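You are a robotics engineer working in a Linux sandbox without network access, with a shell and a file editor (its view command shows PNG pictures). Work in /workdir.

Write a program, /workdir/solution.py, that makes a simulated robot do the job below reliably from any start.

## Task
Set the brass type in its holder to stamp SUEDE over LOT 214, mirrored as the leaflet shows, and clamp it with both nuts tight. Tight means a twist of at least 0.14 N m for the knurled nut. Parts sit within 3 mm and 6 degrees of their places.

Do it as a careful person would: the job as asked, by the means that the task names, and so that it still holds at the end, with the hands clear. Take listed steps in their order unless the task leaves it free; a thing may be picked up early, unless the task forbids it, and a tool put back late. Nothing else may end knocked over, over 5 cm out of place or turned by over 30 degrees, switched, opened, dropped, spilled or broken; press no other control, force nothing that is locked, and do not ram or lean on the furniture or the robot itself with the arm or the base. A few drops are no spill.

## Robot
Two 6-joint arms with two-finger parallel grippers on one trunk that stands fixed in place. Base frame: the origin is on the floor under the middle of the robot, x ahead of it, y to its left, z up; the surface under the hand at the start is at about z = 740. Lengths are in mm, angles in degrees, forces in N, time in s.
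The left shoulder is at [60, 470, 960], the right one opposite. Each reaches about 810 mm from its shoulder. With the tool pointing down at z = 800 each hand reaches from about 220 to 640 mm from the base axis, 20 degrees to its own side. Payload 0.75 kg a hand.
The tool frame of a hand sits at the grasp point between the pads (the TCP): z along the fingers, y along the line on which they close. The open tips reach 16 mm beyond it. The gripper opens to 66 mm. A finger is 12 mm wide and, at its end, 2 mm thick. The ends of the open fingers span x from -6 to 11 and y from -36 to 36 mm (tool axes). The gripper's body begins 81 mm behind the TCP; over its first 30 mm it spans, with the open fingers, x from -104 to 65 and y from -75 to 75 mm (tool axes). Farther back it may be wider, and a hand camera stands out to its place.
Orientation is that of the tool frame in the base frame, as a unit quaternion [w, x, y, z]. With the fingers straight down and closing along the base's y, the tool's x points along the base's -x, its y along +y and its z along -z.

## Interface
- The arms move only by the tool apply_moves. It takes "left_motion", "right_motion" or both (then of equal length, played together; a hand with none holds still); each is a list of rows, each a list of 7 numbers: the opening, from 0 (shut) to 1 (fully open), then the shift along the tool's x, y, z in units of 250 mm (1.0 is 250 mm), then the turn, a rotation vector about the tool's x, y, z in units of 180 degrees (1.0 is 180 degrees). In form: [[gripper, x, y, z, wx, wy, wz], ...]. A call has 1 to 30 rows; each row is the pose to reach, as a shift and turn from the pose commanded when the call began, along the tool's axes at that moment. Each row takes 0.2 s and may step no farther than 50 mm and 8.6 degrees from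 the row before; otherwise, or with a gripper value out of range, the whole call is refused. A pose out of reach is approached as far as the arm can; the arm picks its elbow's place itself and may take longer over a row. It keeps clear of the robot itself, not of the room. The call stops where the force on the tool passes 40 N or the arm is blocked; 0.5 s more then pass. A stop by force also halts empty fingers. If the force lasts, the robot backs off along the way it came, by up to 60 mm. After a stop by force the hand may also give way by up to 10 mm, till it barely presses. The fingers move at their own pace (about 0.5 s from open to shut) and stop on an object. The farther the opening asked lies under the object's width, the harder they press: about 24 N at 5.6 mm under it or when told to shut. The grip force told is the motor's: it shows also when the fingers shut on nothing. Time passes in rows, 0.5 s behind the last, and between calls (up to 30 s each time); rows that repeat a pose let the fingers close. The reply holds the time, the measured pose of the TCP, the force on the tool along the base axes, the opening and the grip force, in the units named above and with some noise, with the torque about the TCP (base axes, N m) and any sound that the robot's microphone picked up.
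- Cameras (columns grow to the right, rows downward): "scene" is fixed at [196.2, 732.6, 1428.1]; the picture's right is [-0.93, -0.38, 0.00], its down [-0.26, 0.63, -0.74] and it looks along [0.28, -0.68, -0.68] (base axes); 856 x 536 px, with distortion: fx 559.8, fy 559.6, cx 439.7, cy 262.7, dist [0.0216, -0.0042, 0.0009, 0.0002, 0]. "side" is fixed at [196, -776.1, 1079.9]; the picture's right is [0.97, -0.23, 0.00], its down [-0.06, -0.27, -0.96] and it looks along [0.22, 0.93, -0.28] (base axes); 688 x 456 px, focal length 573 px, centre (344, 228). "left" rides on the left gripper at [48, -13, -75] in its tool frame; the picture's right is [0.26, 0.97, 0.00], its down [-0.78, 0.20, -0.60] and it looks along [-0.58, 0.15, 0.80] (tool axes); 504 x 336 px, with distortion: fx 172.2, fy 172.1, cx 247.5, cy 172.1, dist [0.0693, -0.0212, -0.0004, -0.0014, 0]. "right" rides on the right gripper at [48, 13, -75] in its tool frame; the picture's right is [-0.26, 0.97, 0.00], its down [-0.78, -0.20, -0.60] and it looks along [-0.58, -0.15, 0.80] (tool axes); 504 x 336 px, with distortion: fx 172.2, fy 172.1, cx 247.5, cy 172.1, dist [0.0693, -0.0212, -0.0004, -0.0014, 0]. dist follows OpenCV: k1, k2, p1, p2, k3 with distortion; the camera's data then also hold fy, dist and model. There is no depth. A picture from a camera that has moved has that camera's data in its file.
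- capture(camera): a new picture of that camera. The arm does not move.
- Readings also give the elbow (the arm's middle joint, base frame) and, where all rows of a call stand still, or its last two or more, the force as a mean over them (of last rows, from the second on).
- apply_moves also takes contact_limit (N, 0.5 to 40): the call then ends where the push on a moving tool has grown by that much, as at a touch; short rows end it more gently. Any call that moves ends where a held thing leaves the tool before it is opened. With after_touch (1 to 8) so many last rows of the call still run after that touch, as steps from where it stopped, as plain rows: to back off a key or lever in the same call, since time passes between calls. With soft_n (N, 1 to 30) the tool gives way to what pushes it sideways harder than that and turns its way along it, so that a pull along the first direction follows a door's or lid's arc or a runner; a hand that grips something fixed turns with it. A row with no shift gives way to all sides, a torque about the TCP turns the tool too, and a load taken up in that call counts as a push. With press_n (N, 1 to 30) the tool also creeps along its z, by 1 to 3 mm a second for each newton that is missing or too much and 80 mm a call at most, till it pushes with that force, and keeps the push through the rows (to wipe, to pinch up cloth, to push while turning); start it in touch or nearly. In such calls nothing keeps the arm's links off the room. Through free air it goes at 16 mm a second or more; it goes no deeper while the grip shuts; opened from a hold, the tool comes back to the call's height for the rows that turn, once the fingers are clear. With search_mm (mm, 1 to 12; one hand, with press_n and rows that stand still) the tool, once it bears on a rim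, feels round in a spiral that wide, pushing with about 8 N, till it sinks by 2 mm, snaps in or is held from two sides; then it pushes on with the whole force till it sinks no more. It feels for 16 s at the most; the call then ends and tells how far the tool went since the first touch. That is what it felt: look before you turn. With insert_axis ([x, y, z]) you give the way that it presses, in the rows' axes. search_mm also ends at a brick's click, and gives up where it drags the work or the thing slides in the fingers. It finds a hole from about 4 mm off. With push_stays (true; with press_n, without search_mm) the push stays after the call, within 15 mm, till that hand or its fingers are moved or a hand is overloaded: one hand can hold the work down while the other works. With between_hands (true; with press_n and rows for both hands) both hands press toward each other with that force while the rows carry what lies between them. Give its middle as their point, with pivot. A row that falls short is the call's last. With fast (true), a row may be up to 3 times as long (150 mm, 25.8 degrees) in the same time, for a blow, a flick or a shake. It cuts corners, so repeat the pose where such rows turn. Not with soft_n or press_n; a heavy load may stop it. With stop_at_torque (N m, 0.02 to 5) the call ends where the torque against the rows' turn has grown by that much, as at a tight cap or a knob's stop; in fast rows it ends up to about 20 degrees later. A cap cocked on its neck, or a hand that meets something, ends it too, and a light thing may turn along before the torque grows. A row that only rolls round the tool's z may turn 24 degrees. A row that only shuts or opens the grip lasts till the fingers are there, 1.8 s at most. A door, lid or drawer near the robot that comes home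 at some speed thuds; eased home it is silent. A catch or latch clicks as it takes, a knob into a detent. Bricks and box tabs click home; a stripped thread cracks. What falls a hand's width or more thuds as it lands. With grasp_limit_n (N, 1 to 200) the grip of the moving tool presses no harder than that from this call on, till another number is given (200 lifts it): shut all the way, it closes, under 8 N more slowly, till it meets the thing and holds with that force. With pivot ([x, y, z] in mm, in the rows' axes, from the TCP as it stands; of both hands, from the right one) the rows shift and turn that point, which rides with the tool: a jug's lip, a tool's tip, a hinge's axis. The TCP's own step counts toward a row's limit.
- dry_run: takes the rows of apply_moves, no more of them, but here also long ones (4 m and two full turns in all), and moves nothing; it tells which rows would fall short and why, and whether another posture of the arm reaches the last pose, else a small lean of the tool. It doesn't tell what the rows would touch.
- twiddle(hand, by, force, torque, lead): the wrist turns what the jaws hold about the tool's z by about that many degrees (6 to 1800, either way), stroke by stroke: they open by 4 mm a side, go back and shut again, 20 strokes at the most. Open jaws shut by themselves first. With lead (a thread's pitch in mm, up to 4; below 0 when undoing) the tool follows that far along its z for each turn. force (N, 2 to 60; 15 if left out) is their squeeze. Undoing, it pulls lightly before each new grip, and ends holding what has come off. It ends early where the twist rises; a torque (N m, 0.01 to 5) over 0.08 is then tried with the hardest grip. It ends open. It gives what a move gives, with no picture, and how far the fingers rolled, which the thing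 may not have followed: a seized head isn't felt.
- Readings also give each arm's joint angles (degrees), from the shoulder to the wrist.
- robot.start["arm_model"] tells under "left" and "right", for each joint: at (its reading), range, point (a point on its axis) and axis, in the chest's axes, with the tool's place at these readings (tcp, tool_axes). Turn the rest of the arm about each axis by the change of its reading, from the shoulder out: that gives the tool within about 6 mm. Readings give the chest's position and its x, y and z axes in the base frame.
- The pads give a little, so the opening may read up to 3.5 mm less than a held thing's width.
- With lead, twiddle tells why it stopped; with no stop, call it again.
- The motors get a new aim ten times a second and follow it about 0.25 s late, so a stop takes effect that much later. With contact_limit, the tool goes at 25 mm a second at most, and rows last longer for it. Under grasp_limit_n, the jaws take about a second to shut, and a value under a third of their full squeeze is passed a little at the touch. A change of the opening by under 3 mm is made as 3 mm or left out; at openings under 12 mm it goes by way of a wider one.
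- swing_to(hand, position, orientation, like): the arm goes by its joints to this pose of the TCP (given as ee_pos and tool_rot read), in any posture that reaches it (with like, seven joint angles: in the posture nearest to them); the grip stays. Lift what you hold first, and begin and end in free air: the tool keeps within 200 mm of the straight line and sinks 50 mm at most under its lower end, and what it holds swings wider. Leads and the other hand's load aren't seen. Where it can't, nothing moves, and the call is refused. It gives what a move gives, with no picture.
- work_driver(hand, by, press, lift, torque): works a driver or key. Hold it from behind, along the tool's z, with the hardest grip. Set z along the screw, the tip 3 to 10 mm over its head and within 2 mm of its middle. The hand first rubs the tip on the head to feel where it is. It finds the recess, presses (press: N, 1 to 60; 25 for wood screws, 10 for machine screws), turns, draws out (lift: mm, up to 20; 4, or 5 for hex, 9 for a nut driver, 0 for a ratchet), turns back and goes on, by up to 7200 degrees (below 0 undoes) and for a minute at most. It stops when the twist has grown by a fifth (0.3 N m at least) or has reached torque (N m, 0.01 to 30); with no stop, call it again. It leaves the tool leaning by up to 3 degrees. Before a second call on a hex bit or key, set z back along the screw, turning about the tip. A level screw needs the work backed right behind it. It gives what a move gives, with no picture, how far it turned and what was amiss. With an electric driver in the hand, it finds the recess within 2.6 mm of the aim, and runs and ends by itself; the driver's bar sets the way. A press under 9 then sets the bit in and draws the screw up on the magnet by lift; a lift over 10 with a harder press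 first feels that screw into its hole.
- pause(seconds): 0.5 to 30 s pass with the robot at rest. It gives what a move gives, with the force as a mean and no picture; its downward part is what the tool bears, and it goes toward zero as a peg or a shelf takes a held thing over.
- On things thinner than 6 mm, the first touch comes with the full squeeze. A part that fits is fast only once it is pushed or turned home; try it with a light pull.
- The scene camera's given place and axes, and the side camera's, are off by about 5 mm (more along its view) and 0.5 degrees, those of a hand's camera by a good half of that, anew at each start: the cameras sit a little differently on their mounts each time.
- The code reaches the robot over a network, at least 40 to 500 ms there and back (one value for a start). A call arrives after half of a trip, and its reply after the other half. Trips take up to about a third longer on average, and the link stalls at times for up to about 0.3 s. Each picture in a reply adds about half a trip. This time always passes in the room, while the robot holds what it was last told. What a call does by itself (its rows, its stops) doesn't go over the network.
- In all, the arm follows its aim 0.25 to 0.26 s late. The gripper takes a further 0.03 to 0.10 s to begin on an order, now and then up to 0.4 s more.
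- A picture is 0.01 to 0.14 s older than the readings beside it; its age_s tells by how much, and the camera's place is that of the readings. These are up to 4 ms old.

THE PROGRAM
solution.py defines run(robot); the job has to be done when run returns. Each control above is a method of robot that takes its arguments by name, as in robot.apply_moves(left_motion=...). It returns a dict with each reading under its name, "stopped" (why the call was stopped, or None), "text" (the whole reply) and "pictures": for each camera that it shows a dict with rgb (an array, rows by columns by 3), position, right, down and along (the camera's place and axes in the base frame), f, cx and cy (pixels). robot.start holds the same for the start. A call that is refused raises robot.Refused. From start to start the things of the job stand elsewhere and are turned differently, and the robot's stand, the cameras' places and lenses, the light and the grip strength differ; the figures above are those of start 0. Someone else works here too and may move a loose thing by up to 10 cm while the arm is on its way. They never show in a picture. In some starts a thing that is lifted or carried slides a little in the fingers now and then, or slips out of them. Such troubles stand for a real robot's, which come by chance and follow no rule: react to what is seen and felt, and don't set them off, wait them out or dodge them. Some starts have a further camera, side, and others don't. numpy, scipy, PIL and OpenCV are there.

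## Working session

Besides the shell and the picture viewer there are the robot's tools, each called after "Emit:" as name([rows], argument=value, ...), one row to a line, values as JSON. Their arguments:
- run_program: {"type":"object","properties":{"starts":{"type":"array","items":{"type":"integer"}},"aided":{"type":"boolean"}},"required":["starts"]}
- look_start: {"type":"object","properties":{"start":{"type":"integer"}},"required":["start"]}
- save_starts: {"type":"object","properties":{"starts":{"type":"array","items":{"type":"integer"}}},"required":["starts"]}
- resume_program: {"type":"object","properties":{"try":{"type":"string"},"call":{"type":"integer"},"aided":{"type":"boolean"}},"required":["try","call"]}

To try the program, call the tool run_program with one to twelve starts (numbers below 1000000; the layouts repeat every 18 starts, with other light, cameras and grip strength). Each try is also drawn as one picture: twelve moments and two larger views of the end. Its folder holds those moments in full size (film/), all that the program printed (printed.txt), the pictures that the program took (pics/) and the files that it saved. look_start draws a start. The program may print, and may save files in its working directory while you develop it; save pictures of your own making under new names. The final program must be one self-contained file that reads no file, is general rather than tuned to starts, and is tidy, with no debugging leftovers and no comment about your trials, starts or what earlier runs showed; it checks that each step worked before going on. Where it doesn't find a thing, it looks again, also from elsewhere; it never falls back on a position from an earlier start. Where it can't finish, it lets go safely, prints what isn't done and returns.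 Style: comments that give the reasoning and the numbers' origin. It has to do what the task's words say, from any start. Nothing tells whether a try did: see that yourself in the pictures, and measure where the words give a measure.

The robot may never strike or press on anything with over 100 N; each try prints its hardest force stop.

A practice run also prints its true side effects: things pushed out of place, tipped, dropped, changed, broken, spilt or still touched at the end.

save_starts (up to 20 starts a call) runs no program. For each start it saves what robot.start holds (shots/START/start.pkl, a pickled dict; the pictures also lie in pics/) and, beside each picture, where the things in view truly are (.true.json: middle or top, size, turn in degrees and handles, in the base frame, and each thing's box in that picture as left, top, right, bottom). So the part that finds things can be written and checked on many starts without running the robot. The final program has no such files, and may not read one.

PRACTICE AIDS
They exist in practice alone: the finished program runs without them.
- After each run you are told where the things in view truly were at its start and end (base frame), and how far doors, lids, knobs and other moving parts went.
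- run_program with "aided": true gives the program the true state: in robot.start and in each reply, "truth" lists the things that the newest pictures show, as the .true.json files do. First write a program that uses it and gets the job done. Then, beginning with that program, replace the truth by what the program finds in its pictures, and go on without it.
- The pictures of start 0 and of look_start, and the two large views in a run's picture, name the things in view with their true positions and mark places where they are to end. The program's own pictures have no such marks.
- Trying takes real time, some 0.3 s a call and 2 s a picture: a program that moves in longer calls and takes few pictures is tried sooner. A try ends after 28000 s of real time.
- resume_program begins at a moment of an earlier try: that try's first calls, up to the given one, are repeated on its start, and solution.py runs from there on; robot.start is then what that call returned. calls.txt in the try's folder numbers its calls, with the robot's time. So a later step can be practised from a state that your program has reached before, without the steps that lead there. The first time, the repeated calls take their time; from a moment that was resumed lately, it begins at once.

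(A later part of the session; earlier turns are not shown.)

```bash
cd /workdir && cat src/70_handle.py src/45_fit.py src/65_plan.py
```

```text
# ---------------------------------------------------------------- taking and putting down

class Handler(Bench):
    """Moves loose things, checking by picture and by the fingers' gap at each step."""

    def screened(self, view, subject):
        """The view without the load and the small things that may stand before the subject."""
        things = [thing for thing in self.loose + self.fitted if thing is not subject]
        if subject.name not in ("holder", "bar"):
            things = [thing for thing in things if thing.name != "bar"
                      and norm(thing.at - view.eye) < norm(subject.at - view.eye)]
        if self.held:
            things.append(self.held.moved(view.arm.tool))
        return view.without([solid for thing in things for solid in thing.solids])

    def confirm(self, view, thing):
        """Sharpens a thing's pose from a close picture, and reads a type that has been stood up."""
        views = [self.screened(view, thing)]
        level = tilt(thing.T) < 3
        if thing.kind == "type" and level:
            unread = thing.name == "type"
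            seen = read_face(views, thing.T, (-10, 0, 10) + (170, 180, 190) * unread, FLAT)
            T, there = seen.T, seen.score > 0.85 if unread else seen.score > 0.8 and seen.name == thing.name
            score = seen.score  # DEV
            if there:
                thing.name, thing.shape = seen.name, seen.shape
        else:
            # From one start alone, a piece's outline may lock onto a neighbouring parallel edge.
            # But the bar, or a nut seen edge on, would match any straight edge near it.
            steps = (0,) if thing.name == "bar" or (thing.name == "nut" and not level) else (0, -7, 7)
            fits = [refine(views, thing.shape, shifted(thing.T, [x, y, 0]),
                           FLAT if level else (3, 3, 0.3, 2, 2, 6), axes=np.eye(3))
                    for x, y in itertools.product(steps, repeat=2)]
            T, score = max(fits, key=lambda fit: fit[1] - 0.005 * norm((fit[0] - thing.T)[:3, 3]))
            there = score > 0.58 or (score > 0.25 and looks_like(views, Thing(thing.name, T, thing.shape)))
        say('  confirm', thing.name, (T - thing.T)[:3, 3], round(score, 2), there, truth_miss(self, thing.name, T))  # DEV
        if thing.name == "bar":         # this one view hardly shows where it lies lengthwise
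            slid = (inv(thing.T) @ T)[0, 3]
            T, there = T @ pose(-slid * X), there and abs(slid) < 2.5
        if not there:
            raise Lost(thing)
        thing.T = T

    def grasp(self, thing, move):
        """Shuts the fingers on a thing and returns its pose in the tool frame; None, with the
        hand still open, if it lies otherwise than planned."""
        arm, planned = move.arm, thing.T
        self.travel(arm, self.hover(arm, thing.T @ move.grasp @ pose(-30 * Z)), move.width + APPROACH)
        self.confirm(arm.look(), thing)
        if norm((thing.T - planned)[:3, 3]) > 3 or angle(thing.T, planned) > 4 and thing.kind != "nut":
            return None
        if thing.kind == "nut":         # its turn about its own axis means nothing
            thing.T = pose(thing.at, planned[:3, :3])
        goal = thing.T @ move.grasp
        arm.approach(goal @ pose(-2 * Z), -30 * goal[:3, 2], learning=0.5)
        if norm((arm.tool - goal)[:3, 3]) > 8:
            raise Lost(thing)
        arm.settle(goal, -6 * goal[:3, 2], 1.2, 0.7 if thing.name == "bar" else 1.2)
        arm.grip(0)
        say('  grasp', thing.name, arm.name, 'lean', round(180 - tilt(arm.tool)), 'width', move.width, 'gap', arm.gap, 'final', move.final, (inv(goal) @ arm.tool)[:3, 3])  # DEV
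        if not (2 if move.rough else move.width - 4.5) < arm.gap < move.width + 1.5:
            raise Lost(thing)

        # The pads centre the thing and turn it flat to them.
        T = inv(arm.tool) @ thing.T
        R = turn(np.cross(T[:3, :3] @ move.line, Y))
        T = pose(PAD_X * X + TIP * Z, R) @ pose(-PAD_X * X - TIP * Z) @ T
        return shifted(T, -apply(T, move.middle)[1] * Y)

    def plan(self, thing, goals, lean_cost=1.0):
        """The next move toward one of the goals; with none, toward standing anywhere."""
        ups = [Z, -Z] if thing.name == "nut" or tilt(thing.T) > 135 else [Z]
        if thing.name not in ("nut", "bar") and tilt(thing.T) > 20:
            side = resting_ups(thing.shape)[2]
            ups += [X, -X, side, side * [1, -1, 1]]
        rests = np.reshape(self.resting_poses(thing, ups), (-1, 4, 4))
        planner = Planner(self, thing, pinches(thing), goals, rests, lean_cost)
        move = planner.first_move()
        if move:
            return move
        # No square grip can take it: it is first hauled, lying as it does, to a better place.
        up = max(ups, key=lambda up: up @ thing.T[2, :3])
        to_go = np.where(rests[:, 2, :3] @ up > 0.99, planner.to_go()[0][1 + len(goals):], np.inf)
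        best = [rests[k] for k in np.argsort(to_go)[:50] if np.isfinite(to_go[k])]
        move = best and Planner(self, thing, rough_pinches(thing), best).first_move()
        if move:
            return move._replace(final=False, rough=True)
        raise Lost(thing, "cannot be taken where it lies")

    def fetch(self, thing, goals, lean_cost=1.0):
        """Brings a thing into the hand, in a grip that suits one of its goals; returns that move."""
        for _ in range(8):
            move = self.plan(thing, goals, lean_cost)
            T = self.grasp(thing, move)
            if T is not None:
                self.loose.remove(thing)
                self.held, self.origin = Thing(thing.name, T, thing.shape), move.arm.tool
                if not move.rough:
                    self.check_load(move.arm.look(), lifted=False)
                self.lift()
                if move.final:
                    return move
                thing = self.put_down(move)
        raise Trouble(f"the {thing.name} does not come to lie well")

    def check_load(self, view, lifted=True):
        """Measures the load's place in the fingers.

        This view can hardly tell sideways from downward. So a picture before the lift settles
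        the one, and later pictures show how far the load has slid down.
        """
        tool, held = view.arm.tool, self.held
        if view.arm.gap < 6:
            raise Trouble(f"the {held.name} has slipped or turned in the fingers")
        axes, before = from_above(tool[:3, 1]), tool @ held.T

        def fit(freedom, slide=0, reaches=(6, 5, 4, 3, 2, 2)):
            return refine([view], held.shape, shifted(before, -slide * Z), freedom, reaches, axes)

        if held.name == "bar":          # it may droop, and nothing shows a shift along it
            T, score = fit((0.02, 0.7, 0.5, 3, 8, 1), reaches=(9, 6, 5, 4, 3, 2, 2))
        else:
            T, score = fit((1, 0.7, 0.2, 0.5, 0.3, 0.5))
            if lifted:
                fits = [fit((0.03, 0.7, 2, 0.5, 0.3, 0.5), slide) for slide in (0, 3, 6)]
                slid = max(fits, key=lambda found: found[1] + 0.1 * (found is fits[0]))
                say('  slide', np.array([[(before - f[0])[2, 3], f[1]] for f in fits]).ravel(), round(score, 2))  # DEV
                if (before - slid[0])[2, 3] > 1.8 and slid[1] > score - 0.1:
                    T, score = slid
        say('  load', held.name, (T - before)[:3, 3] @ axes, deg(turn_of((inv(tool) @ T)[:3, :3] @ held.T[:3, :3].T)), round(score, 2), 'gap', view.arm.gap, truth_miss(self, held.name, T))  # DEV
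        view.meta['load'] = held.name, held.T  # DEV
        if not lifted:                  # polished sides that mirror the mat show few edges
            held.score = score
        if score < min(0.25, 0.6 * held.score) or norm((T - before)[:3, 3]) > 4.5:
            raise Trouble(f"the {held.name} does not sit well in the fingers")
        held.T = inv(tool) @ T

    def let_go(self):
        """Opens the hand and draws it back. Returns the load, if any, as it was let go."""
        arm = self.active
        if not arm:
            return None
        if arm.opening == 0:
            arm.grip(arm.gap + RELEASE + 1)
        thing, self.held = self.held and self.held.moved(arm.tool), None
        back = arm.tool @ pose(-30 * Z)
        if arm.slack(back) > -4 and self.room(back, arm.gap) > min(self.room(arm.tool, arm.gap), 3):
            arm.nudge(back, 10)
        self.rise(learning=0)
        return thing

    def lower(self, goal):
        """Sets the load down, aiming a little too low so that it surely touches."""
        arm = self.active
        arm.approach(shifted(goal, -1.5 * Z), 12 * Z)
        if (arm.tool - goal)[2, 3] > 1.5:
            arm.nudge(shifted(arm.tool, -3 * Z))

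    def put_down(self, move):
        arm = move.arm
        self.travel(arm, self.hover(arm, move.target @ inv(self.held.T), arm.gap))
        if not move.rough:              # else it may well have turned in the pads
            self.check_load(arm.look())
        self.lower(move.target @ inv(self.held.T))
        thing = self.let_go()
        # If it was tipped, it has fallen over the edge on which it stood.
        heights = thing.corners[:, 2]
        edge = thing.shape.corners[heights < heights.min() + 3].mean(0)
        xy = (apply(thing.T, edge) - move.rest[:3, :3] @ edge)[:2]
        thing.T = pose([*xy, move.rest[2, 3]], move.rest[:3, :3])
        self.loose.append(thing)
        self.confirm(arm.look(), thing)
        return thing

    def check_holder(self, views):
        """Follows the holder, which may have shifted, and all that is in it."""
        views = [self.screened(view, self.holder) for view in views]
        T, score = refine(views, self.holder.shape, self.holder.T, FLAT)
        say('  holder', (T - self.holder.T)[:2, 3], round(yaw(T @ inv(self.holder.T)), 2), round(score, 2), [view.located is not None for view in views])  # DEV
        if score < 0.25:
            raise Lost(self.holder)
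        self.move_holder(T)

    def recover(self):
        """Brings the hand into free air, open and empty; a load goes back to where it was taken."""
        arm = self.active
        if not arm:
            return
        if self.held and arm.gap > 2 and arm.opening == 0:
            self.rise(learning=0)
            arm.resync()
            self.travel(arm, self.hover(arm, self.origin, arm.gap))
            self.lower(shifted(self.origin, Z))
        if self.held:
            self.astray.append(self.held.moved(arm.tool))
        self.let_go()
        arm.resync()

    def stand_back(self):
        self.recover()
        self.use(None)

    def insist(self, step, *details):
        """Runs a step again after each trouble, having looked anew for what went astray."""
        trouble = None
        for _ in range(8):
            try:
                if trouble:
                    self.recover()
                while self.astray:
                    self.search(self.astray.pop())
                return step(*details)
            except (Trouble, self.robot.Refused) as error:
                say('TROUBLE', error)  # DEV
                trouble = str(error)
                if isinstance(error, Lost):
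                    self.astray.append(error.thing)
        raise Trouble(trouble)


# ---------------------------------------------------------------- fitting shapes to pictures

def edge_offsets(view, shape, T, reach):
    """For each visible mark: how far the strongest nearby edge lies from it (px), how clear
    that edge is (0 to 1), the mark's place, and its pixel shift per mm of movement."""
    marks = shape.marks[~shape.hides(shape.marks[:, :3], apply(inv(T), view.eye))]
    points = apply(T, marks[:, :3])
    uv = view.pixels(points)
    keep = view.sees(uv)
    points, uv, marks = points[keep], uv[keep], marks[keep]
    if len(points) < 4:
        return np.zeros(0), np.zeros(0), np.zeros((0, 3)), np.zeros((0, 3))
    shifts = (view.pixels(points[:, None] + 0.1 * np.eye(3)) - uv[:, None]) / 0.1
    along = unit(np.einsum("ni,nij->nj", marks[:, 3:] @ T[:3, :3].T, shifts))
    normal = along[:, ::-1] * [1, -1]
    steps = np.arange(-reach - 1.5, reach + 1.6, 0.5)
    line = uv[:, None] + steps[:, None] * normal[:, None]
    colour = sum(sample(view.tone, line + k * along[:, None]) for k in (-1, 0, 1)) / 3
    contrast = norm(colour[:, 4:] - colour[:, :-4], axis=-1) * view.sees(line[:, 2:-2])
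    steps, middle = steps[3:-3], contrast[:, 1:-1]
    peaks = middle * (middle >= contrast[:, :-2]) * (middle >= contrast[:, 2:])
    best = np.argmax(peaks * np.exp(-(steps / reach) ** 2), axis=1)
    rows = np.arange(len(best))
    before, top, after = (contrast[rows, best + k] for k in range(3))
    offset = steps[best] + 0.25 * (before - after) / np.minimum(before - 2 * top + after, -1e-6)
    clarity = peaks[rows, best] ** 2 / (peaks[rows, best] ** 2 + 2.0 ** 2)
    return offset.clip(-reach, reach), clarity, points, np.einsum("nij,nj->ni", shifts, normal)


# How far a pose may be off: mm along three axes, then degrees about them.
FLAT, LOOSE = (4, 4, 0.1, 0.1, 0.1, 12), (4, 4, 3, 12, 12, 12)


def refine(views, shape, T, freedom, reaches=(6, 5, 4, 3, 2, 2), axes=None):
    """Moves a shape onto the edges in the views; returns its pose and how well they match.

    `freedom` counts in the shape's own axes unless others are given.
    """
    start, R = T, T[:3, :3] if axes is None else axes
    spread = np.maximum(np.r_[freedom[:3], rad(freedom[3:])], 1e-5)
    for reach in reaches:
        offset, clarity, points, gain = map(np.concatenate, zip(
            *(edge_offsets(view, shape, T, reach) for view in views)))
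        if len(offset) < 10:
            return start, 0.0
        J = np.c_[gain @ R, np.cross(points - T[:3, 3], gain) @ R]
        moved = np.r_[(T - start)[:3, 3] @ R, turn_of(T[:3, :3] @ start[:3, :3].T) @ R]
        step = np.zeros(6)
        for _ in range(3):
            w = clarity / (1 + ((offset - J @ step) / (0.4 * reach)) ** 2) ** 2
            step = np.linalg.solve((J.T * w) @ J + np.diag(spread ** -2),
                                   J.T @ (w * offset) - moved / spread ** 2)
        T = pose(T[:3, 3] + R @ step[:3], turn(R @ step[3:]) @ T[:3, :3])
    return T, np.mean(clarity * np.exp(-(offset - J @ step) ** 2 / 1.5))


# ---------------------------------------------------------------- planning how to move a thing

LEANS = np.arange(0, 360, 7.5)      # the directions of approach about a line of closing
APPROACH, RELEASE = 12.0, 7.0       # how much wider than a thing the fingers come and go
EXTRA_MOVE = 3.0                    # the cost of a move; a lean of 30 degrees costs 1
# Places of the fingertips against the middle of a pinch: to the side of it, and past it.
FINGERTIPS = np.array(list(itertools.product(PAD_X / 2 * np.arange(-3, 4), (0,), (4.5, 3.2, 2, 0.5, -1))))
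LOOSE_HOLD = (FINGERTIPS[:, 0] / 8) ** 2 + ((4.5 - FINGERTIPS[:, 2]) / 6) ** 2


def bar_pinches(along, most_roll):
    """Across the bar. Up to the 13 degrees of its section's diagonal, it stays as the pads meet it."""
    lines = [about(X, roll) @ Y * s for roll in range(-most_roll, most_roll + 1, 5) for s in (1, -1)]
    return [(line, along * X, abs(line) @ [0, BAR_WIDTH, BAR_HEIGHT], 20 * abs(line[2])) for line in lines]


def pinches(thing):
    """Where the pads may take a thing: line of closing, middle (in its own axes), width, cost."""
    if thing.name == "nut":
        return [(about(Z, a) @ Y, 0 * Z, NUT, 0) for a in range(0, 360, 20)]
    if thing.name == "bar":
        return bar_pinches(0, 10)
    (foot, body), top = thing.shape.parts, 10 if thing.name == "spacer" else FACE
    middle, width = Z * (body.z0 + body.z1) / 2, 2 * body.outline[1, 0] + 0.4
    holds = [(Y, middle, BODY, 0), (X, middle, width, 0)]
    if tilt(thing.T) > 60:          # a pad on the face is a last resort
        holds.append((Z, Z * (foot.z0 + top) / 2, top - foot.z0, 9))
    return [(s * line, *rest) for line, *rest in holds for s in (1, -1)]


def rough_pinches(thing):
    """Askew or off the middle: good enough to bring a thing nearer, but not to fit it."""
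    if thing.name == "bar":
        return [hold for along in (0, 35, -35) for hold in bar_pinches(along, 30)]
    up, corners, holds = thing.T[2, :3], thing.shape.parts[-1].corners, []
    spins = (0,) if thing.name == "nut" else (-28, -14, 0, 14, 28)
    for (line, middle, width, cost), spin, roll in itertools.product(pinches(thing), spins, (-24, -12, 0, 12, 24)):
        skew = about(up, spin) @ about(unit(np.cross(up, line)), roll) @ line
        holds.append((skew, middle, width + np.ptp(corners @ skew) - np.ptp(corners @ line),
                      cost + (spin / 20) ** 2 + (roll / 12) ** 2))
    return holds


def from_above(line):
    """The tool's axes for closing along a line, with the fingers as steep as they can be."""
    side = X if abs(line[2]) == 1 else unit(np.cross(Z, line))
    return np.array([side, line, np.cross(side, line)]).T


class Move(NamedTuple):
    """An arm takes a thing at the tool pose `grasp` and brings it to `target`."""

    arm: Arm
    grasp: np.ndarray       # in the thing's axes, like the pinch's line and middle
    line: np.ndarray
    middle: np.ndarray
    width: float
    target: np.ndarray
    rest: np.ndarray        # where the thing comes to rest from there
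    final: bool
    rough: bool = False


class Planner:
    """The cheapest chain of moves that takes a thing to one of its goals.

    Far places can be reached only with a leaning hand, and a piece that lies on its side must
    be stood up, so a thing may have to be put down on a free spot and taken anew. The states
    are its present pose, the goals and a set of such resting poses; a grip joins two states if
    it is within reach at both. Clearances are checked only along the best chain.
    """

    def __init__(self, bench, thing, holds, goals, rests=(), lean_cost=1.0):
        self.bench, self.thing = bench, thing
        self.states = np.array([thing.T, *goals, *rests])
        self.final = np.isin(np.arange(len(self.states)), 1 + np.arange(len(goals)))
        self.grips = [(arm, pose(middle, from_above(line) @ about(Y, lean)), width, cost)
                      for arm in bench.arms for line, middle, width, cost in holds for lean in LEANS]
        self.frames = np.array([grip[1] for grip in self.grips])
        self.checked = {}

        level = self.costs()
        self.take = level + [cost + 0.2 * (arm is not bench.active) for arm, _, _, cost in self.grips]
        self.put, self.tip = level.copy(), np.zeros(level.shape)
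        # Put down tipped about the line of closing, it falls onto its base, if that leaves
        # 8 degrees to toppling. The tool then stands as for a neighbouring lean.
        size = np.ptp(thing.shape.corners, axis=0)
        limit = deg(np.arctan2(np.where(abs(self.frames[:, 1, 1]) > 0.5, size[0], size[1]), size[2])) - 8
        for steps in () if thing.name == "bar" else range(-6, 7):
            cost = np.roll(level.reshape(-1, len(LEANS)), -steps, 1).reshape(level.shape) + abs(steps) / 2
            better = (cost < self.put) & (abs(steps) * LEANS[1] <= limit) & ~self.final[:, None]
            self.tip[better], self.put[better] = steps * LEANS[1], cost[better]
        self.put[0] = np.inf
        self.put[self.final] *= lean_cost
        if not goals:                   # it is only to be stood up, anywhere
            self.final[1:] = self.states[1:, 2, 2] > 0.99

    def costs(self):
        """For each state and grip: the tool's lean, the nearness of limits and of the table's
        edge, and a stretched elbow, with which the arm scatters most."""
        T = self.states[:, None] @ (self.frames @ pose([-PAD_X, 0, 3 - TIP]))
        cost = np.full(T.shape[:2], np.inf)
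        for arm in self.bench.arms:
            steep = (T[..., 2, 2] < -np.cos(rad(53))) & [grip[0] is arm for grip in self.grips]
            low = T[steep]
            slack = arm.slack(np.array([low, pose(45 * Z) @ low, low @ pose(-45 * Z)])).min(0)
            palm = (low[:, 2, :3] @ PALM_CORNERS.T).min(1) + low[:, 2, 3] - MAT_Z
            lean = deg(np.arccos(-low[:, 2, 2].clip(-1, 1)))
            stretch = ramp(deg(arm.joints_for(low)[:, 2]), 65, 29)
            cost[steep] = np.where((slack > 0) & (palm > 7), (lean / 30) ** 2 + ramp(slack, 10, 0)
                                   + 2 * ramp(palm, 25, 7) + 2 * stretch ** 2, np.inf)
        return cost + ramp(self.states[:, :1, 3] - self.bench.layout.low[0], EDGE_ZONE, 0) ** 2

    def to_go(self):
        """The cost from each state to a goal, and from holding each grip; by value iteration."""
        to_go = np.where(self.final, 0, np.inf)
        for _ in range(5):
            holding = (self.put + to_go[:, None]).min(0)
            to_go = np.where(self.final, 0, (self.take + holding).min(1) + EXTRA_MOVE)
        return to_go, holding

    def best_chain(self):
        """(from, grip, to) for each move; empty if there is none."""
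        to_go, holding = self.to_go()
        chain, state = [], 0
        while np.isfinite(to_go[0]) and not self.final[state]:
            grip = np.argmin(self.take[state] + holding)
            chain.append((state, grip, np.argmin(self.put[:, grip] + to_go)))
            state = chain[-1][2]
        return chain

    def target(self, state, grip):
        T, corners = self.states[state], self.thing.shape.corners
        R = about((T @ self.frames[grip])[:3, 1], self.tip[state, grip]) @ T[:3, :3]
        lift = (corners @ T[2, :3]).min() - (corners @ R[2]).min()
        if self.thing.name == "bar":    # held askew, it has one finger under it
            lift += BAR_WIDTH * abs(self.frames[grip][2, 1])
        return pose(T[:3, 3] + lift * Z, R)

    def grasps(self, grip):
        """The tool's poses in the thing's axes for each of the fingertips' places."""
        frame = self.frames[grip]
        grasps = frame @ [pose(place - [PAD_X, 0, TIP]) for place in FINGERTIPS]
        if self.thing.name == "bar":
            # No finger fits between bar and type, so the tips go no deeper than its underside.
            # Held off its middle it droops, so what touches it is centred.
            pads = apply(grasps[0], finger_points(self.grips[grip][2], range(12))[:, :, ::2].reshape(2, -1, 3))
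            deeper = frame[:3, 2] * (pads[..., 2].min(1).max() + BAR_HEIGHT / 2 - 0.3) / -frame[2, 2]
            touching = (pads + deeper)[abs(pads[..., 2] + deeper[2]) < BAR_HEIGHT / 2]
            grasps = pose(deeper + X * (frame[0, 3] - touching[:, 0].mean())) @ grasps
        return grasps

    def crowding(self, taking, state, grip):
        """What each place of the fingertips costs at one end of a move; the best is charged once."""
        if (taking, state, grip) not in self.checked:
            width, grasps = self.grips[grip][2], self.grasps(grip)
            poses = (self.states[state] if taking else self.target(state, grip)) @ grasps
            wide = width + (APPROACH if taking else RELEASE)
            if self.thing.name == "bar":
                usable = (FINGERTIPS[:, 0] == 0) & (FINGERTIPS[:, 2] > 3)
            elif self.thing.name == "nut":          # on the wrist's axis
                usable = (FINGERTIPS[:, 0] == PAD_X) & (FINGERTIPS[:, 2] > 0)
            else:                                   # off the piece's own foot
                fingers = finger_points(width + 3, range(0, 24, 2)).reshape(-1, 3)
                usable = np.array([self.thing.shape.distance(apply(T, fingers)).min() > 1.4 for T in grasps])
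            room = np.where(usable, 20.0, 0)
            # The open hand comes and goes along its fingers, the loaded one straight up and down.
            for height, (way, gap) in itertools.product((0, 7, 18, 35), ((-poses[0, :3, 2], wide), (Z, width - 1))):
                if (room > 0.6).any():
                    raised = pose(way * height) @ poses[room > 0.6]
                    room[room > 0.6] = np.minimum(room[room > 0.6], self.bench.room(raised, gap, [self.thing]))
            cost = np.where(room > 0.6, 2 * ramp(room, 3, 0) ** 2, np.inf) + LOOSE_HOLD
            (self.take if taking else self.put)[state, grip] += max(cost.min() - 0.3, 0)
            self.checked[taking, state, grip] = cost
        return self.checked[taking, state, grip]

    def first_move(self):
        """None if there is no way."""
        while len(self.checked) < 1500:
            chain, known = self.best_chain(), len(self.checked)
            if not chain:
                break
            costs = [self.crowding(True, start, grip) + self.crowding(False, end, grip)
                     for start, grip, end in chain]
            blocked = [link for link, cost in zip(chain, costs) if np.isinf(cost.min())]
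            if len(self.checked) == known and blocked:      # each end is free, but not for one hold
                self.put[blocked[0][2], blocked[0][1]] = np.inf
            elif len(self.checked) == known:
                _, grip, end = chain[0]
                arm, frame, width, _ = self.grips[grip]
                return Move(arm, self.grasps(grip)[costs[0].argmin()], frame[:3, 1], frame[:3, 3], width,
                            self.target(end, grip), self.states[end], self.final[end])
        return None
```

```bash
cd /workdir && cat src/dev.py && cat lib.py && cat m63.py m46.py && grep -n "" runs/052_start6/say.txt | sed -n '/STEP tightening the first nut/,$p' | cut -c1-220 | head -120
```

```text
# ---- development only
import pickle, time, traceback, builtins
np.set_printoptions(precision=2,suppress=True,linewidth=170)
class Spy:
    def __init__(s,r): s.r=r; s.start=r.start; s.Refused=r.Refused; s.log=[('start',{},r.start)]; s.truth=r.start.get('truth'); s.now=0
    def __getattr__(s,name):
        def call(**kw):
            rep=getattr(s.r,name)(**kw); slim=dict(rep,pictures={c:{k:v for k,v in p.items() if k!='rgb'} for c,p in rep.get('pictures',{}).items()})
            s.log.append((name,kw,slim)); s.now=rep.get('time_s',s.now); return rep
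        return call
VIEWS=[]; DUMP={}; SPY=[]
def say(*a):
    with open('say.txt','a') as f: builtins.print(f'[{len(SPY[0].log)-1} {SPY[0].now:.0f}s]',*a,file=f)
_look=Arm.look
def look(self,*a,**k):
    v=_look(self,*a,**k); v.meta=dict(call=len(self.robot.log)-1,T=v.T,arm=self.name,gains=self.gains,gap=self.gap,cam=self.camera,q=v.q,located=v.located); VIEWS.append(v.meta); return v
Arm.look=look
_place=Arm.place
def place(self,v):
    _place(self,v)
    if hasattr(v,'meta'): v.meta.update(T=v.T,cam=self.camera)
Arm.place=place
FOLLOW=DUMP['follow']=[]
_follow=Arm.follow
def follow(self,path,opening=None,ease=True,learning=.35,**o):
    q0,free=self.q,learning>0; _follow(self,path,opening,ease,learning,**o)
    FOLLOW.append(dict(call=len(self.robot.log)-1,arm=self.name,q0=q0,path=path,q=self.q,bias=self.bias.copy(),ease=ease,free=free,cmd=self.command,shoulder=self.shoulder))
Arm.follow=follow
def state_of(b):
    th=lambda t:t and dict(name=t.name,T=t.T,score=t.score,parts=[(p.outline,p.z0,p.z1) for p in t.shape.parts])
    L=b.layout
    return dict(fits=[a.fit.copy() for a in b.arms],sight=[list(a.sightings) for a in b.arms],bias=[a.bias.copy() for a in b.arms],
        layout=L and dict(low=L.low,high=L.high,middle=L.middle,front=L.front,fixtures=[th(t) for t in L.fixtures]),
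        holder=th(b.holder),rest=th(b.rest),loose=[th(t) for t in b.loose],fitted=[th(t) for t in b.fitted])
def checkpoint(b,key,**more):
    th=lambda t:t and dict(name=t.name,T=t.T,score=t.score,parts=[(p.outline,p.z0,p.z1) for p in t.shape.parts])
    s=state_of(b); s.update(call=len(b.robot.log)-1,held=th(b.held),active=b.active and b.active.name,more=more,origin=b.origin,placed={k:b.fitted.index(t) for k,t in b.placed.items() if t in b.fitted},
        arms=[{k:copy.deepcopy(v) for k,v in a.__dict__.items() if k not in('robot','reply')} for a in b.arms],
        plain={k:copy.deepcopy(v) for k,v in b.__dict__.items() if k not in('placed','astray','robot','arms','layout','holder','rest','loose','fitted','active','held','random') and isinstance(v,(int,float,dict,set,list,tuple))})
    DUMP.setdefault(key,s)
def thing_of(t):
    if t is None: return None
    if t['name'] in SHAPES: return Thing(t['name'],t['T'],score=t['score'])
    parts=[Prism(*p) for p in t['parts']]
    return Thing(t['name'],t['T'],Shape(parts,[p.edges(1.8) if t['name']=='type' else p.edges(200) for p in parts]),t['score'])
def restore(spy,s):
    b=Job.__new__(Job); b.robot=spy; b.arms=[]; b.random=np.random.default_rng(0); b.__dict__.update(s.get('plain',{}))
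    for a in s['arms']:
        arm=Arm.__new__(Arm); arm.__dict__.update(a); arm.robot=spy; b.arms.append(arm)
        if arm.name+'_ee_pos' in spy.start: arm.take(spy.start)
    L=b.layout=Layout.__new__(Layout); L.__dict__.update(s['layout']); L.fixtures=[thing_of(t) for t in L.fixtures]
    L.leaflet=L.fixtures[0]; L.boards=[t for t in L.fixtures if t.name=='board']
    b.holder,b.rest,b.held=(thing_of(s[k]) for k in ('holder','rest','held'))
    b.loose=[thing_of(t) for t in s['loose']]; b.fitted=[thing_of(t) for t in s['fitted']]
    b.astray=[]; b.placed={k:b.fitted[i] for k,i in s.get('placed',{}).items()}; b.origin=s.get('origin')
    b.active={a.name:a for a in b.arms}.get(s['active']); return b
def dump(spy):
    import resource
    say('END cpu',round(time.process_time()),'MB',resource.getrusage(0).ru_maxrss//1024)
    pickle.dump(dict(log=spy.log,views=VIEWS,dump=DUMP),open('log.pkl','wb'))
def truth_miss(b,name,T):
    """estimate minus the nearest true thing, in the frame tied to the holder"""
    rep=b.robot.log[-1][2]
    if not rep.get('truth'): return ''
    th=rep['truth']; th=th['things'] if isinstance(th,dict) else th
    h=[t for t in th if 'holder' in t['name']]
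    if h and 'off' not in DUMP and b.holder: DUMP['off']=(apply(b.holder.T,[0,-3.1,0])-h[0]['centre'])*[1,1,0]
    if 'off' not in DUMP or not th: return ''
    t=min(th,key=lambda t:norm(T[:3,3]-DUMP['off']-t['centre']))
    return f"true{T[:3,3]-DUMP['off']-t['centre']} yaw {wrap(yaw(T)-t['yaw'],180):.0f} tilt {tilt(T):.0f}/{t['tilt']}"
real_run=run
def main(spy): real_run(spy)
def run(robot):
    spy=Spy(robot); SPY.append(spy)
    try: main(spy)
    except Exception as e:
        say(traceback.format_exc()); builtins.print('EXC',repr(e)[:100])
    finally: dump(spy)
import glob,pickle,sys,json,time
for f in sorted(glob.glob('/workdir/src/[0-9]*.py')): exec(compile(open(f).read(),f,'exec'))
from mont import mont
say=print; truth_miss=lambda *a:''; checkpoint=lambda *a:0
np.set_printoptions(precision=2,suppress=True,linewidth=170)
def load(run,a=0,b=1e9):
    f=sorted(glob.glob(f'/workdir/runs/{run}/log.pkl'))[-1]; d=pickle.load(open(f,'rb')); V=[]
    caps=[i for i,l in enumerate(d['log']) if l[0]=='capture']
    files=sorted(glob.glob(f[:-7]+'pics/*.png'),key=lambda s:int(s.split('/')[-1].split('_')[0])); files=dict(zip(caps[::-1],files[::-1]))
    for m in d['views']:
        if not a<=m['call']<=b: continue
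        p=d['log'][m['call']][2]['pictures'][m['arm']]
        v=View(p if 'rgb' in p else dict(p,rgb=cv2.imread(files[m['call']])[...,::-1]),m['gains']); v.__dict__.update(m); v.tool=v.T@inv(v.cam); V.append(v.without(finger_solids(v.tool,v.gap)))
    return d,V
def bgr(a): return np.ascontiguousarray(np.clip(a,0,255).astype(np.uint8)[...,::-1])
def rect(v,T,x0,x1,y0,y1,s,img=None):
    """plane z=0 of frame T, x to the right, y up"""
    xs,ys=np.arange(x0,x1,s)+s/2,np.arange(y1,y0,-s)-s/2
    P=np.stack([*np.meshgrid(xs,ys),np.zeros((len(ys),len(xs)))],-1)
    return cv2.remap(v.rgb if img is None else img,v.pixels(apply(T,P)).astype(np.float32),None,cv2.INTER_CUBIC)
def gridded(im,x0,x1,y0,y1,s,step=10,gam=1.0,lines=False):
    im=bgr(255*(np.clip(im,0,255)/255)**gam)
    for x in range(int(np.ceil(x0/step))*step,int(x1),step):
        u=int((x-x0)/s); cv2.line(im,(u,0),(u,im.shape[0] if lines else 14),(0,200,255) if x==0 else (0,200,0),1); cv2.putText(im,str(x),(u+1,10),0,.33,(0,0,255))
    for y in range(int(np.ceil(y0/step))*step,int(y1),step):
        u=int((y1-y)/s); cv2.line(im,(0,u),(im.shape[1] if lines else 14,u),(0,200,255) if y==0 else (0,200,0),1); cv2.putText(im,str(y),(0,u-1),0,.33,(0,0,255))
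    return im
def stack(vs,T,x0,x1,y0,y1,s,pw=2):
    acc=0;W=0
    xs,ys=np.arange(x0,x1,s)+s/2,np.arange(y1,y0,-s)-s/2
    P=apply(T,np.stack([*np.meshgrid(xs,ys),np.zeros((len(ys),len(xs)))],-1))
    for v in vs:
        uv=v.pixels(P).astype(np.float32); d=v.eye-P; r=norm(d,axis=-1)
        w=v.sees(uv)*(np.maximum(d@T[:3,2],0)/r**2*100)**pw
        acc=acc+w[...,None]*cv2.remap(v.rgb,uv,None,cv2.INTER_CUBIC); W=W+w
    return (acc/(W[...,None]+1e-9)).astype(np.float32)
def facing(v,c,half=24,n=160):
    """virtual upright camera aimed at c"""
    d=unit(c-v.eye); r=unit(np.cross(d,Z)); u=np.cross(r,d)
    return rect(v,pose(c,np.array([r,u,-d]).T),-half,half,-half,half,2*half/n)
def overlay(v,shape,T,half=22,n=220,gam=.7,c=None):
    c=T[:3,3] if c is None else c
    d=unit(c-v.eye); r=unit(np.cross(d,Z)); u=np.cross(r,d); F=pose(c,np.array([r,u,-d]).T)
    im=bgr(255*(np.clip(rect(v,F,-half,half,-half,half,2*half/n),0,255)/255)**gam)
    if shape is None: return im
    m=shape.marks[~shape.hides(shape.marks[:,:3],apply(inv(T),v.eye))]
    P=apply(inv(F)@T,m[:,:3]); e=apply(inv(F),v.eye); P=P[:,:2]*e[2]/(e[2]-P[:,2:])
    for x,y in P:
        i,j=int((half-y)*n/2/half),int((x+half)*n/2/half)
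        if 0<=i<n and 0<=j<n: im[i,j]=(0,0,255) if n<200 else (0,255,0)
    return im
def groups(run):
    d,V=load(run); G={}
    for v in V:
        if v.tag: G.setdefault(tuple(v.tag[1]),[]).append(v)
    out=[]
    for t in d['dump']['truth']:
        c=np.array(t['centre'])+d['dump']['off']
        vs=[v for k in G for v in G[k] if v.tag[0]==t['name'] and norm(np.array(k)-c)<(3 if t['size'][0]<100 else 100)]
        out.append((t,c,vs))
    return out,V
def thing_of(t):
    if t is None: return None
    if t['name'] in SHAPES: return Thing(t['name'],t['T'],score=t['score'])
    parts=[Prism(*p) for p in t['parts']]
    return Thing(t['name'],t['T'],Shape(parts,[p.edges(5) if t['name']=='type' else p.edges(200) for p in parts]),t['score'])
def bench_of(d,key='state',robot=None):
    s=d['dump'][key]
    class R: start=d['log'][0][2] if 'arm_model' in d['log'][0][2] and len(d['log'][0][2].get('pictures',()))>1 else pickle.load(open('/workdir/shots/0/start.pkl','rb'))
    b=Job(robot or R)
    for a,f,si in zip(b.arms,s['fits'],s['sight']): a.fit=f.copy(); a.sightings=list(si)
    L=b.layout=Layout.__new__(Layout); L.__dict__.update(s['layout']); L.fixtures=[thing_of(t) for t in L.fixtures]
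    L.leaflet=L.fixtures[0]; L.boards=[t for t in L.fixtures if t.name=='board']
    b.holder,b.rest=(thing_of(s[k]) for k in ('holder','rest'))
    b.loose=[thing_of(t) for t in s['loose']]; b.fitted=[thing_of(t) for t in s['fitted']]
    return b
exec(open('/workdir/lib.py').read())
ims=[]
for c in map(int,sys.argv[2:]):
    d,V=load(sys.argv[1],c,c); v=V[0]; name,H=v.load; sh=SHAPES.get(name,BLANKS[17])
    ims.append(np.hstack([overlay(v,None,v.tool@H,26,200),overlay(v,sh,v.tool@H,26,200)]))
cv2.imwrite('o.png',np.hstack(ims))
exec(open('/workdir/lib.py').read())
def job_of(run,key):
    d,V=load(run,0,0); s=d['dump'][key]; b=bench_of(d,key)
    for a,st in zip(b.arms,s['arms']): a.__dict__.update(st)
    b.placed={k:b.fitted[i] for k,i in s['placed'].items()}; b.active={a.name:a for a in b.arms}.get(s['active']); return d,b
if __name__=='__main__':
    d,b=job_of('039_start5','piece8'); t=b.find('spacer'); seat=b.seat_of(-ROW_Y,3)
    goals=[b.holder.T@shifted(seat,-5*X)@pose(R=about(Z,h)) for h in (0,180)]
    P=Planner(b,t,goals)
    for st in (1,2):
        for g in np.flatnonzero(np.isfinite(P.put[st])):
            arm,fr,w=P.grips[g]; T=P.states[st]@fr; c=P.put[st,g]
            cr=P.crowding(False,st,g)
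            if st==1: print(arm.name,w,'dir',b.local(T)[:3,2].round(2),round(c,1),cr.min().round(1),deg(arm.joints_for(T@pose([-3,0,-13]))).round())
322:[560 1375s] STEP tightening the first nut
323:[563 1393s]   confirm nut [ 0.18 -0.02 -0.  ] 0.47 True true[-0.2   0.04  0.46] yaw -48 tilt 0/0
324:[566 1401s]   grasp nut right lean 22 width 22.0 gap 19.6 final False [0.69 0.37 0.4 ]
325:[567 1401s]   load nut [-0.84 -0.07  0.03] [-0.01  0.   -0.  ] 0.59 gap 19.6 true[-0.56  0.13 -1.26] yaw -50 tilt 0/0
326:[571 1415s]   slide [-0.09  0.52  0.58  0.51  5.92  0.36] 0.54
327:[571 1415s]   load nut [ 0.15 -0.08 -0.02] [ 0.01 -0.01 -0.  ] 0.54 gap 19.6 true[ 0.06 -0.02 -0.4 ] yaw -50 tilt 0/0
328:[576 1425s]   confirm nut [0.41 0.82 0.01] 0.43 True true[ 0.09 -0.51  0.51] yaw -51 tilt 0/0
329:[578 1429s]   confirm nut [0.01 0.04 0.  ] 0.58 True true[ 0.11 -0.47  0.51] yaw -48 tilt 0/0
330:[581 1438s]   grasp nut right lean 15 width 22.0 gap 19.4 final True [-0.65 -0.32  0.29]
331:[582 1438s]   load nut [-0.89 -0.2   0.  ] [-0.01 -0.02 -0.  ] 0.48 gap 19.4 true[-0.19  0.5  -0.76] yaw -51 tilt 0/0
332:[586 1452s]   slide [2.65 0.41 3.01 0.41 3.44 0.41] 0.38
333:[586 1452s]   load nut [0.   0.1  2.65] [-0.01 -0.02 -0.  ] 0.41 gap 19.4 true[ 0.03  0.01 -2.73] yaw -52 tilt 0/1
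334:[586 1452s]   holder [-0.06  0.23] -0.04 0.67 [True]
335:[588 1455s]   slide [-0.05  0.54  0.24  0.54  0.64  0.52] 0.55
336:[588 1455s]   load nut [-0.05  0.12  0.01] [ 0.   -0.01  0.  ] 0.55 gap 19.4 true[-0.24  0.25 -2.21] yaw -52 tilt 1/1
337:[588 1455s]   holder [-0.03 -0.04] -0.04 0.67 [True]
338:[593 1468s]   over [-0.28  0.25  4.21] down [-0.96  1.03  0.86]
339:[597 1478s]   holder [-0.19 -0.16] 0.13 0.5 [True]
340:[599 1481s]   holder [ 0.09 -0.05] -0.04 0.53 [True]
341:[599 1481s]   nut [81.99 -0.12 16.19] 0.11 true[-9.07 -5.11  0.67] yaw -1 tilt 0/90
342:[599 1481s] TROUBLE the nut is not where it was expected
343:[617 1528s]   spot nut [464.9  -47.59] None
344:[626 1554s]   spot nut [552.9  -45.59] None
345:[636 1585s]   spot nut [458.9  -81.59] None
346:[636 1585s]   spot nut [436.81 -29.73] False
347:[639 1596s]   confirm nut [-0.29  0.14 -0.01] 0.49 True true[ 0.38 -0.51  0.74] yaw -89 tilt 89/90
348:[642 1604s]   grasp nut left lean 22 width 22.0 gap 19.4 final False [ 0.41 -0.14  0.19]
349:[643 1604s]   load nut [ 0.97 -0.17  0.01] [ 0.   -0.03 -0.01] 0.43 gap 19.4 true[ 0.13 -0.56  1.29] yaw -90 tilt 90/90
350:[647 1616s]   slide [-1.1   0.46  1.78  0.63  4.95  0.05] 0.44
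351:[647 1616s]   load nut [-1.48  0.07 -0.12] [-0.01 -0.06  0.02] 0.44 gap 19.4 true[-0.36  0.74  2.62] yaw -26 tilt 30/146
352:[653 1627s]   confirm nut [-1.67 -0.03 -0.02] 0.71 True true[-0.31 -0.31  0.48] yaw -21 tilt 0/180
353:[656 1639s]   confirm nut [0.2  0.02 0.  ] 0.58 True true[-0.11 -0.29  0.49] yaw -23 tilt 0/180
354:[659 1647s]   grasp nut right lean 15 width 22.0 gap 19.4 final True [-0.92  0.88 -0.12]
355:[660 1647s]   load nut [-1.14 -0.14 -0.01] [-0.   -0.03  0.  ] 0.47 gap 19.4 true[ 0.04  0.4  -0.9 ] yaw -26 tilt 0/180
356:[664 1661s]   slide [1.03 0.42 1.45 0.42 1.88 0.41] 0.38
357:[664 1661s]   load nut [ 0.13 -0.09  0.02] [-0.01  0.01 -0.  ] 0.38 gap 19.4 true[ 0.63 -0.08 -0.48] yaw -26 tilt 0/180
358:[664 1661s]   holder [0.14 0.18] -0.06 0.68 [True]
359:[666 1664s]   slide [0.14 0.49 0.96 0.47 1.62 0.44] 0.52
360:[666 1664s]   load nut [-0.35  0.06  0.02] [0.   0.01 0.  ] 0.52 gap 19.4 true[ 0.08  0.16 -0.31] yaw -25 tilt 1/179
361:[666 1664s]   holder [-0.02  0.03] 0.02 0.65 [True]
362:[667 1667s] TROUBLE the right arm does not get to its place
363:[689 1725s]   spot nut [ 424.9  -115.59] ('nut', array([ 424.23, -116.12,  754.46]), 0, np.float64(0.55))
364:[698 1746s]   spot nut [486.9  -27.59] None
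365:[706 1763s]   spot nut [ 398.9  -233.59] None
366:[706 1763s]   spot nut [ 423.55 -116.78] False
367:[709 1777s]   confirm nut [0.36 0.42 0.  ] 0.6 True true[-0.18 -0.1   0.47] yaw -86 tilt 0/180
368:[712 1786s]   grasp nut right lean 15 width 22.0 gap 19.6 final True [-0.38  0.93 -0.08]
369:[713 1786s]   load nut [-1.07 -0.19 -0.  ] [-0.   -0.03 -0.01] 0.49 gap 19.6 true[-0.01 -0.39 -1.02] yaw -88 tilt 0/177
370:[717 1800s]   slide [0.39 0.51 0.9  0.51 2.51 0.44] 0.5
371:[717 1800s]   load nut [-0.01 -0.27  0.02] [-0.02 -0.01 -0.01] 0.5 gap 19.6 true[-0.34  0.79 -1.4 ] yaw -88 tilt 0/178
372:[717 1800s]   holder [ 0.02 -0.  ] -0.01 0.65 [True]
373:[719 1803s]   slide [0.63 0.45 1.54 0.44 2.68 0.4 ] 0.45
374:[719 1803s]   load nut [0.34 0.24 0.  ] [-0.03 -0.01 -0.01] 0.45 gap 19.6 true[ 0.27  0.46 -1.09] yaw -88 tilt 0/178
375:[719 1803s]   holder [-0.02 -0.01] -0.02 0.66 [True]
376:[722 1810s]   over [-0.11  0.15  3.71] down [-0.96  1.24  2.29]
377:[727 1822s]   over [ 1.18 -0.6   4.34] down [ 0.55 -0.91 -0.71]
378:[731 1832s]   holder [-0.25 -0.13] 0.17 0.49 [True]
379:[733 1836s]   holder [ 0.18 -0.08] -0.1 0.56 [True]
380:[733 1836s]   nut [81.98 -0.16 15.04] 0.52 true[-0.06 -0.13 -1.49] yaw -8 tilt 0/180
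381:[736 1846s]   stroke right lean 10 84 gap 21.3 [ 0.08 -0.2  11.46]
382:[741 1853s]   holder [0.06 0.01] 0.03 0.51 [True]
383:[741 1853s]   nut [81.94 -0.11 14.76] 0.5 true[ 0.09 -0.09 -0.78] yaw 73 tilt 0/180
384:[743 1859s]   stroke right lean 10 84 gap 20.9 [-0.8  -0.07 10.83]
385:[748 1866s]   holder [0.02 0.02] 0.04 0.53 [True]
386:[748 1866s]   nut [81.91 -0.17 14.59] 0.53 true[ 0.11 -0.04 -0.95] yaw -34 tilt 0/180
387:[750 1872s]   stroke right lean 10 84 gap 20.0 [-0.92 -0.04 10.19]
388:[755 1879s]   holder [ 0.06 -0.05] -0.03 0.58 [True]
389:[755 1879s]   nut [81.95 -0.12 14.33] 0.58 true[ 0.17 -0.13 -1.19] yaw 56 tilt 0/180
390:[757 1885s]   stroke right lean 10 84 gap 20.7 [-0.74  0.07 10.11]
391:[762 1892s]   holder [ 0.11 -0.01] -0.01 0.54 [True]
392:[762 1892s]   nut [81.95 -0.17 14.08] 0.57 true[ 0.2  -0.13 -1.44] yaw -34 tilt 0/180
393:[764 1898s]   stroke right lean 10 84 gap 20.2 [-0.97  0.17 10.14]
394:[769 1905s]   holder [0.02 0.  ] 0.02 0.52 [True]
395:[769 1905s]   nut [81.93 -0.15 13.86] 0.57 true[ 0.28 -0.11 -0.66] yaw 56 tilt 0/180
396:[771 1912s]   stroke right lean 10 84 gap 20.2 [-1.49 -0.18  9.62]
397:[776 1919s]   holder [-0.07  0.01] 0.1 0.57 [True]
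398:[776 1919s]   nut [81.9  -0.15 13.67] 0.56 true[ 0.35 -0.08 -0.86] yaw -34 tilt 0/180
399:[778 1925s]   stroke right lean 10 84 gap 20.2 [-0.49  0.02  9.97]
400:[783 1932s]   holder [0.04 0.02] -0.01 0.54 [True]
401:[783 1932s]   nut [81.94 -0.13 13.26] 0.57 true[ 0.4  -0.1  -1.26] yaw 56 tilt 0/180
402:[785 1938s]   stroke right lean 10 84 gap 20.2 [-0.96 -0.27  9.53]
403:[790 1945s]   holder [-0.02 -0.07] 0.02 0.56 [True]
404:[790 1945s]   nut [81.93 -0.09 13.13] 0.56 true[ 0.45 -0.16 -1.38] yaw -34 tilt 0/180
405:[792 1951s]   stroke right lean 10 84 gap 20.5 [-0.67 -0.27  9.51]
406:[797 1958s]   holder [0.09 0.  ] -0.01 0.55 [True]
407:[797 1958s]   nut [81.94 -0.15 12.96] 0.56 true[ 0.46 -0.16 -0.56] yaw 55 tilt 0/180
408:[799 1964s]   stroke right lean 10 84 gap 20.5 [-0.82 -0.35  9.9 ]
409:[804 1971s]   holder [-0.02  0.04] 0.01 0.56 [True]
410:[804 1971s]   nut [81.95 -0.15 12.71] 0.55 true[ 0.46 -0.13 -0.81] yaw -35 tilt 0/180
411:[806 1977s]   stroke right lean 10 84 gap 20.5 [-1.14 -0.39  9.2 ]
412:[811 1984s]   holder [-0.06 -0.02] 0.05 0.5 [True]
413:[811 1984s]   nut [81.95 -0.13 12.53] 0.53 true[ 0.5  -0.16 -1.  ] yaw 55 tilt 0/180
414:[814 1994s]   stroke right lean 10 84 gap 20.5 [-0.61 -0.06 10.15]
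415:[819 2001s]   holder [0.11 0.02] -0.05 0.51 [True]
416:[819 2001s]   nut [81.93 -0.12 12.24] 0.57 true[ 0.54 -0.12 -1.28] yaw -34 tilt 0/180
417:[821 2007s]   stroke right lean 10 84 gap 20.5 [-0.4  -0.3  10.04]
418:[826 2014s]   holder [ 0.06 -0.02] 0.05 0.59 [True]
419:[826 2014s]   nut [81.89 -0.16 11.95] 0.52 true[ 0.63 -0.1  -0.56] yaw 56 tilt 0/180
420:[829 2024s]   stroke right lean 10 84 gap 20.2 [-1.08 -0.26 10.08]
421:[834 2031s]   holder [-0.01 -0.01] 0.01 0.53 [True]
422:[834 2031s]   nut [81.92 -0.14 11.78] 0.52 true[-0.33 -0.14 -0.73] yaw -34 tilt 0/180
423:[836 2037s]   stroke right lean 10 84 gap 20.2 [-0.44 -0.42 10.13]
424:[841 2044s]   holder [-0.11  0.03] 0.05 0.53 [True]
425:[841 2044s]   nut [81.94 -0.1  11.5 ] 0.51 true[-0.34 -0.13 -1.01] yaw 56 tilt 0/180
426:[843 2050s]   stroke right lean 10 84 gap 20.2 [-0.89 -0.36 10.07]
427:[848 2057s]   holder [ 0.12 -0.04] -0.01 0.54 [True]
428:[848 2057s]   nut [81.95 -0.16 11.14] 0.47 true[-0.29 -0.18 -1.37] yaw -34 tilt 0/180
429:[850 2063s]   stroke right lean 10 84 gap 20.0 [-0.29 -0.26 10.15]
430:[855 2070s]   holder [ 0.16 -0.02] -0.02 0.56 [True]
431:[855 2070s]   nut [81.93 -0.14 10.9 ] 0.48 true[-0.14 -0.17 -0.6 ] yaw 56 tilt 0/180
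432:[857 2076s]   stroke right lean 10 84 gap 19.8 [-0.4  -0.11 10.11]
433:[862 2083s]   holder [-0.07  0.03] 0.06 0.55 [True]
434:[862 2083s]   nut [81.92 -0.19 10.73] 0.48 true[-0.17 -0.14 -0.77] yaw -34 tilt 0/180
435:[864 2089s]   stroke right lean 10 84 gap 20.0 [ 0.34 -0.19 10.06]
436:[869 2096s]   holder [0.02 0.01] -0.01 0.59 [True]
437:[869 2096s]   nut [81.94 -0.17 10.36] 0.48 true[-0.15 -0.15 -1.13] yaw 56 tilt 0/180
438:[871 2102s]   stroke right lean 10 84 gap 20.0 [-0.46 -0.26  9.63]
439:[887 2120s]   twists 0.1 0.19 19.8
440:[891 2126s]   holder [ 0.2  -0.02] -0.02 0.53 [True]
441:[891 2126s]   nut [81.93 -0.19 10.12] 0.47 true[-0.   -0.16 -1.37] yaw -31 tilt 0/180
```

```bash
cd /workdir && grep -n "" runs/052_start6/say.txt | sed -n '/STEP tightening the second nut/,$p' | cut -c1-220 | head -80; python3 m63.py 052_start6 582 586 588 664
```

```text
462:[997 2274s] STEP tightening the second nut
463:[1028 2347s]   spot nut [494.9  192.41] None
464:[1037 2370s]   spot nut [484.9  158.41] None
465:[1046 2392s]   spot nut [508.9  162.41] None
466:[1055 2415s]   spot nut [300.9  -21.59] None
467:[1065 2442s]   spot nut [302.9  -47.59] None
468:[1075 2473s]   spot nut [490.9   20.41] None
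469:[1085 2504s]   spot nut [446.9  182.41] None
470:[1093 2524s]   spot nut [420.9  196.41] None
471:[1093 2524s] TROUBLE no nut was found
472:[1126 2604s]   spot nut [ 570.9  -319.59] None
473:[1135 2628s]   spot nut [468.9  422.41] None
474:[1144 2652s]   spot nut [ 544.9  -319.59] None
475:[1154 2685s]   spot nut [644.9  228.41] None
476:[1162 2706s]   spot nut [418.9  200.41] None
477:[1170 2723s]   spot nut [486.9  208.41] None
478:[1179 2748s]   spot nut [394.9  -91.59] None
479:[1188 2775s]   spot nut [334.9  420.41] None
480:[1188 2775s] TROUBLE no nut was found
481:[1220 2848s]   spot nut [494.9  158.41] None
482:[1228 2872s]   spot nut [426.9  432.41] None
483:[1236 2894s]   spot nut [422.9  394.41] None
484:[1244 2914s]   spot nut [514.9  204.41] None
485:[1252 2932s]   spot nut [476.9  198.41] None
486:[1261 2956s]   spot nut [478.9  186.41] None
487:[1270 2978s]   spot nut [530.9  252.41] None
488:[1278 2997s]   spot nut [518.9  446.41] None
489:[1278 2997s] TROUBLE no nut was found
490:[1311 3075s]   spot nut [428.9  432.41] None
491:[1320 3096s]   spot nut [452.9  432.41] None
492:[1328 3118s]   spot nut [450.9  408.41] None
493:[1337 3150s]   spot nut [498.9   -7.59] None
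494:[1347 3178s]   spot nut [428.9  408.41] None
495:[1358 3213s]   spot nut [ 624.9  -195.59] None
496:[1368 3246s]   spot nut [554.9    4.41] None
497:[1377 3274s]   spot nut [398.9  294.41] None
498:[1377 3274s] TROUBLE no nut was found
499:[1411 3360s]   spot nut [302.9  -11.59] None
500:[1421 3387s]   spot nut [424.9  398.41] None
501:[1429 3411s]   spot nut [638.9  226.41] None
502:[1438 3435s]   spot nut [432.9  192.41] None
503:[1446 3455s]   spot nut [518.9  206.41] None
504:[1456 3485s]   spot nut [ 622.9  -165.59] None
505:[1465 3506s]   spot nut [406.9  -91.59] None
506:[1474 3530s]   spot nut [478.9  194.41] None
507:[1474 3530s] TROUBLE no nut was found
508:[1506 3602s]   spot nut [488.9  160.41] None
509:[1514 3625s]   spot nut [414.9  432.41] None
510:[1522 3644s]   spot nut [414.9  398.41] None
511:[1533 3681s]   spot nut [ 726.9  -305.59] None
512:[1543 3706s]   spot nut [616.9  158.41] None
513:[1551 3728s]   spot nut [470.9  184.41] None
514:[1559 3748s]   spot nut [474.9  198.41] None
515:[1567 3769s]   spot nut [390.9   72.41] None
516:[1567 3769s] TROUBLE no nut was found
517:[1600 3846s]   spot nut [490.9  142.41] None
518:[1608 3867s]   spot nut [428.9  156.41] None
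519:[1616 3885s]   spot nut [452.9  156.41] None
520:[1624 3904s]   spot nut [556.9   92.41] None
521:[1633 3928s]   spot nut [ 548.9  -319.59] None
522:[1642 3957s]   spot nut [470.9  422.41] ('nut', array([460.09, 426.87, 753.39]), 47, np.float64(0.27))
523:[1652 3987s]   spot nut [ 528.9  -319.59] None
524:[1662 4017s]   spot nut [408.9  230.41] None
525:[1665 4032s]   confirm nut [0.76 1.33 0.01] 0.16 False true[ -2.91 334.79 -15.6 ] yaw 3 tilt 47/0
526:[1665 4032s] TROUBLE the nut is not where it was expected
527:[1679 4065s]   spot nut [484.9  426.41] ('nut', array([486.01, 426.63, 750.79]), 90, np.float64(0.53))
528:[1679 4065s]   spot nut [454.9  420.41] False
529:[1679 4065s]   spot nut [566.9  428.41] False
530:[1679 4065s]   spot nut [460.09 426.87] False
531:[1681 4076s]   confirm nut [-1.18 -2.71 -0.01] 0.53 False true[ 21.07 330.52 -18.21] yaw 9 tilt 91/0
532:[1681 4076s] TROUBLE the nut is not where it was expected
533:[1684 4085s] END cpu 145 MB 588
```

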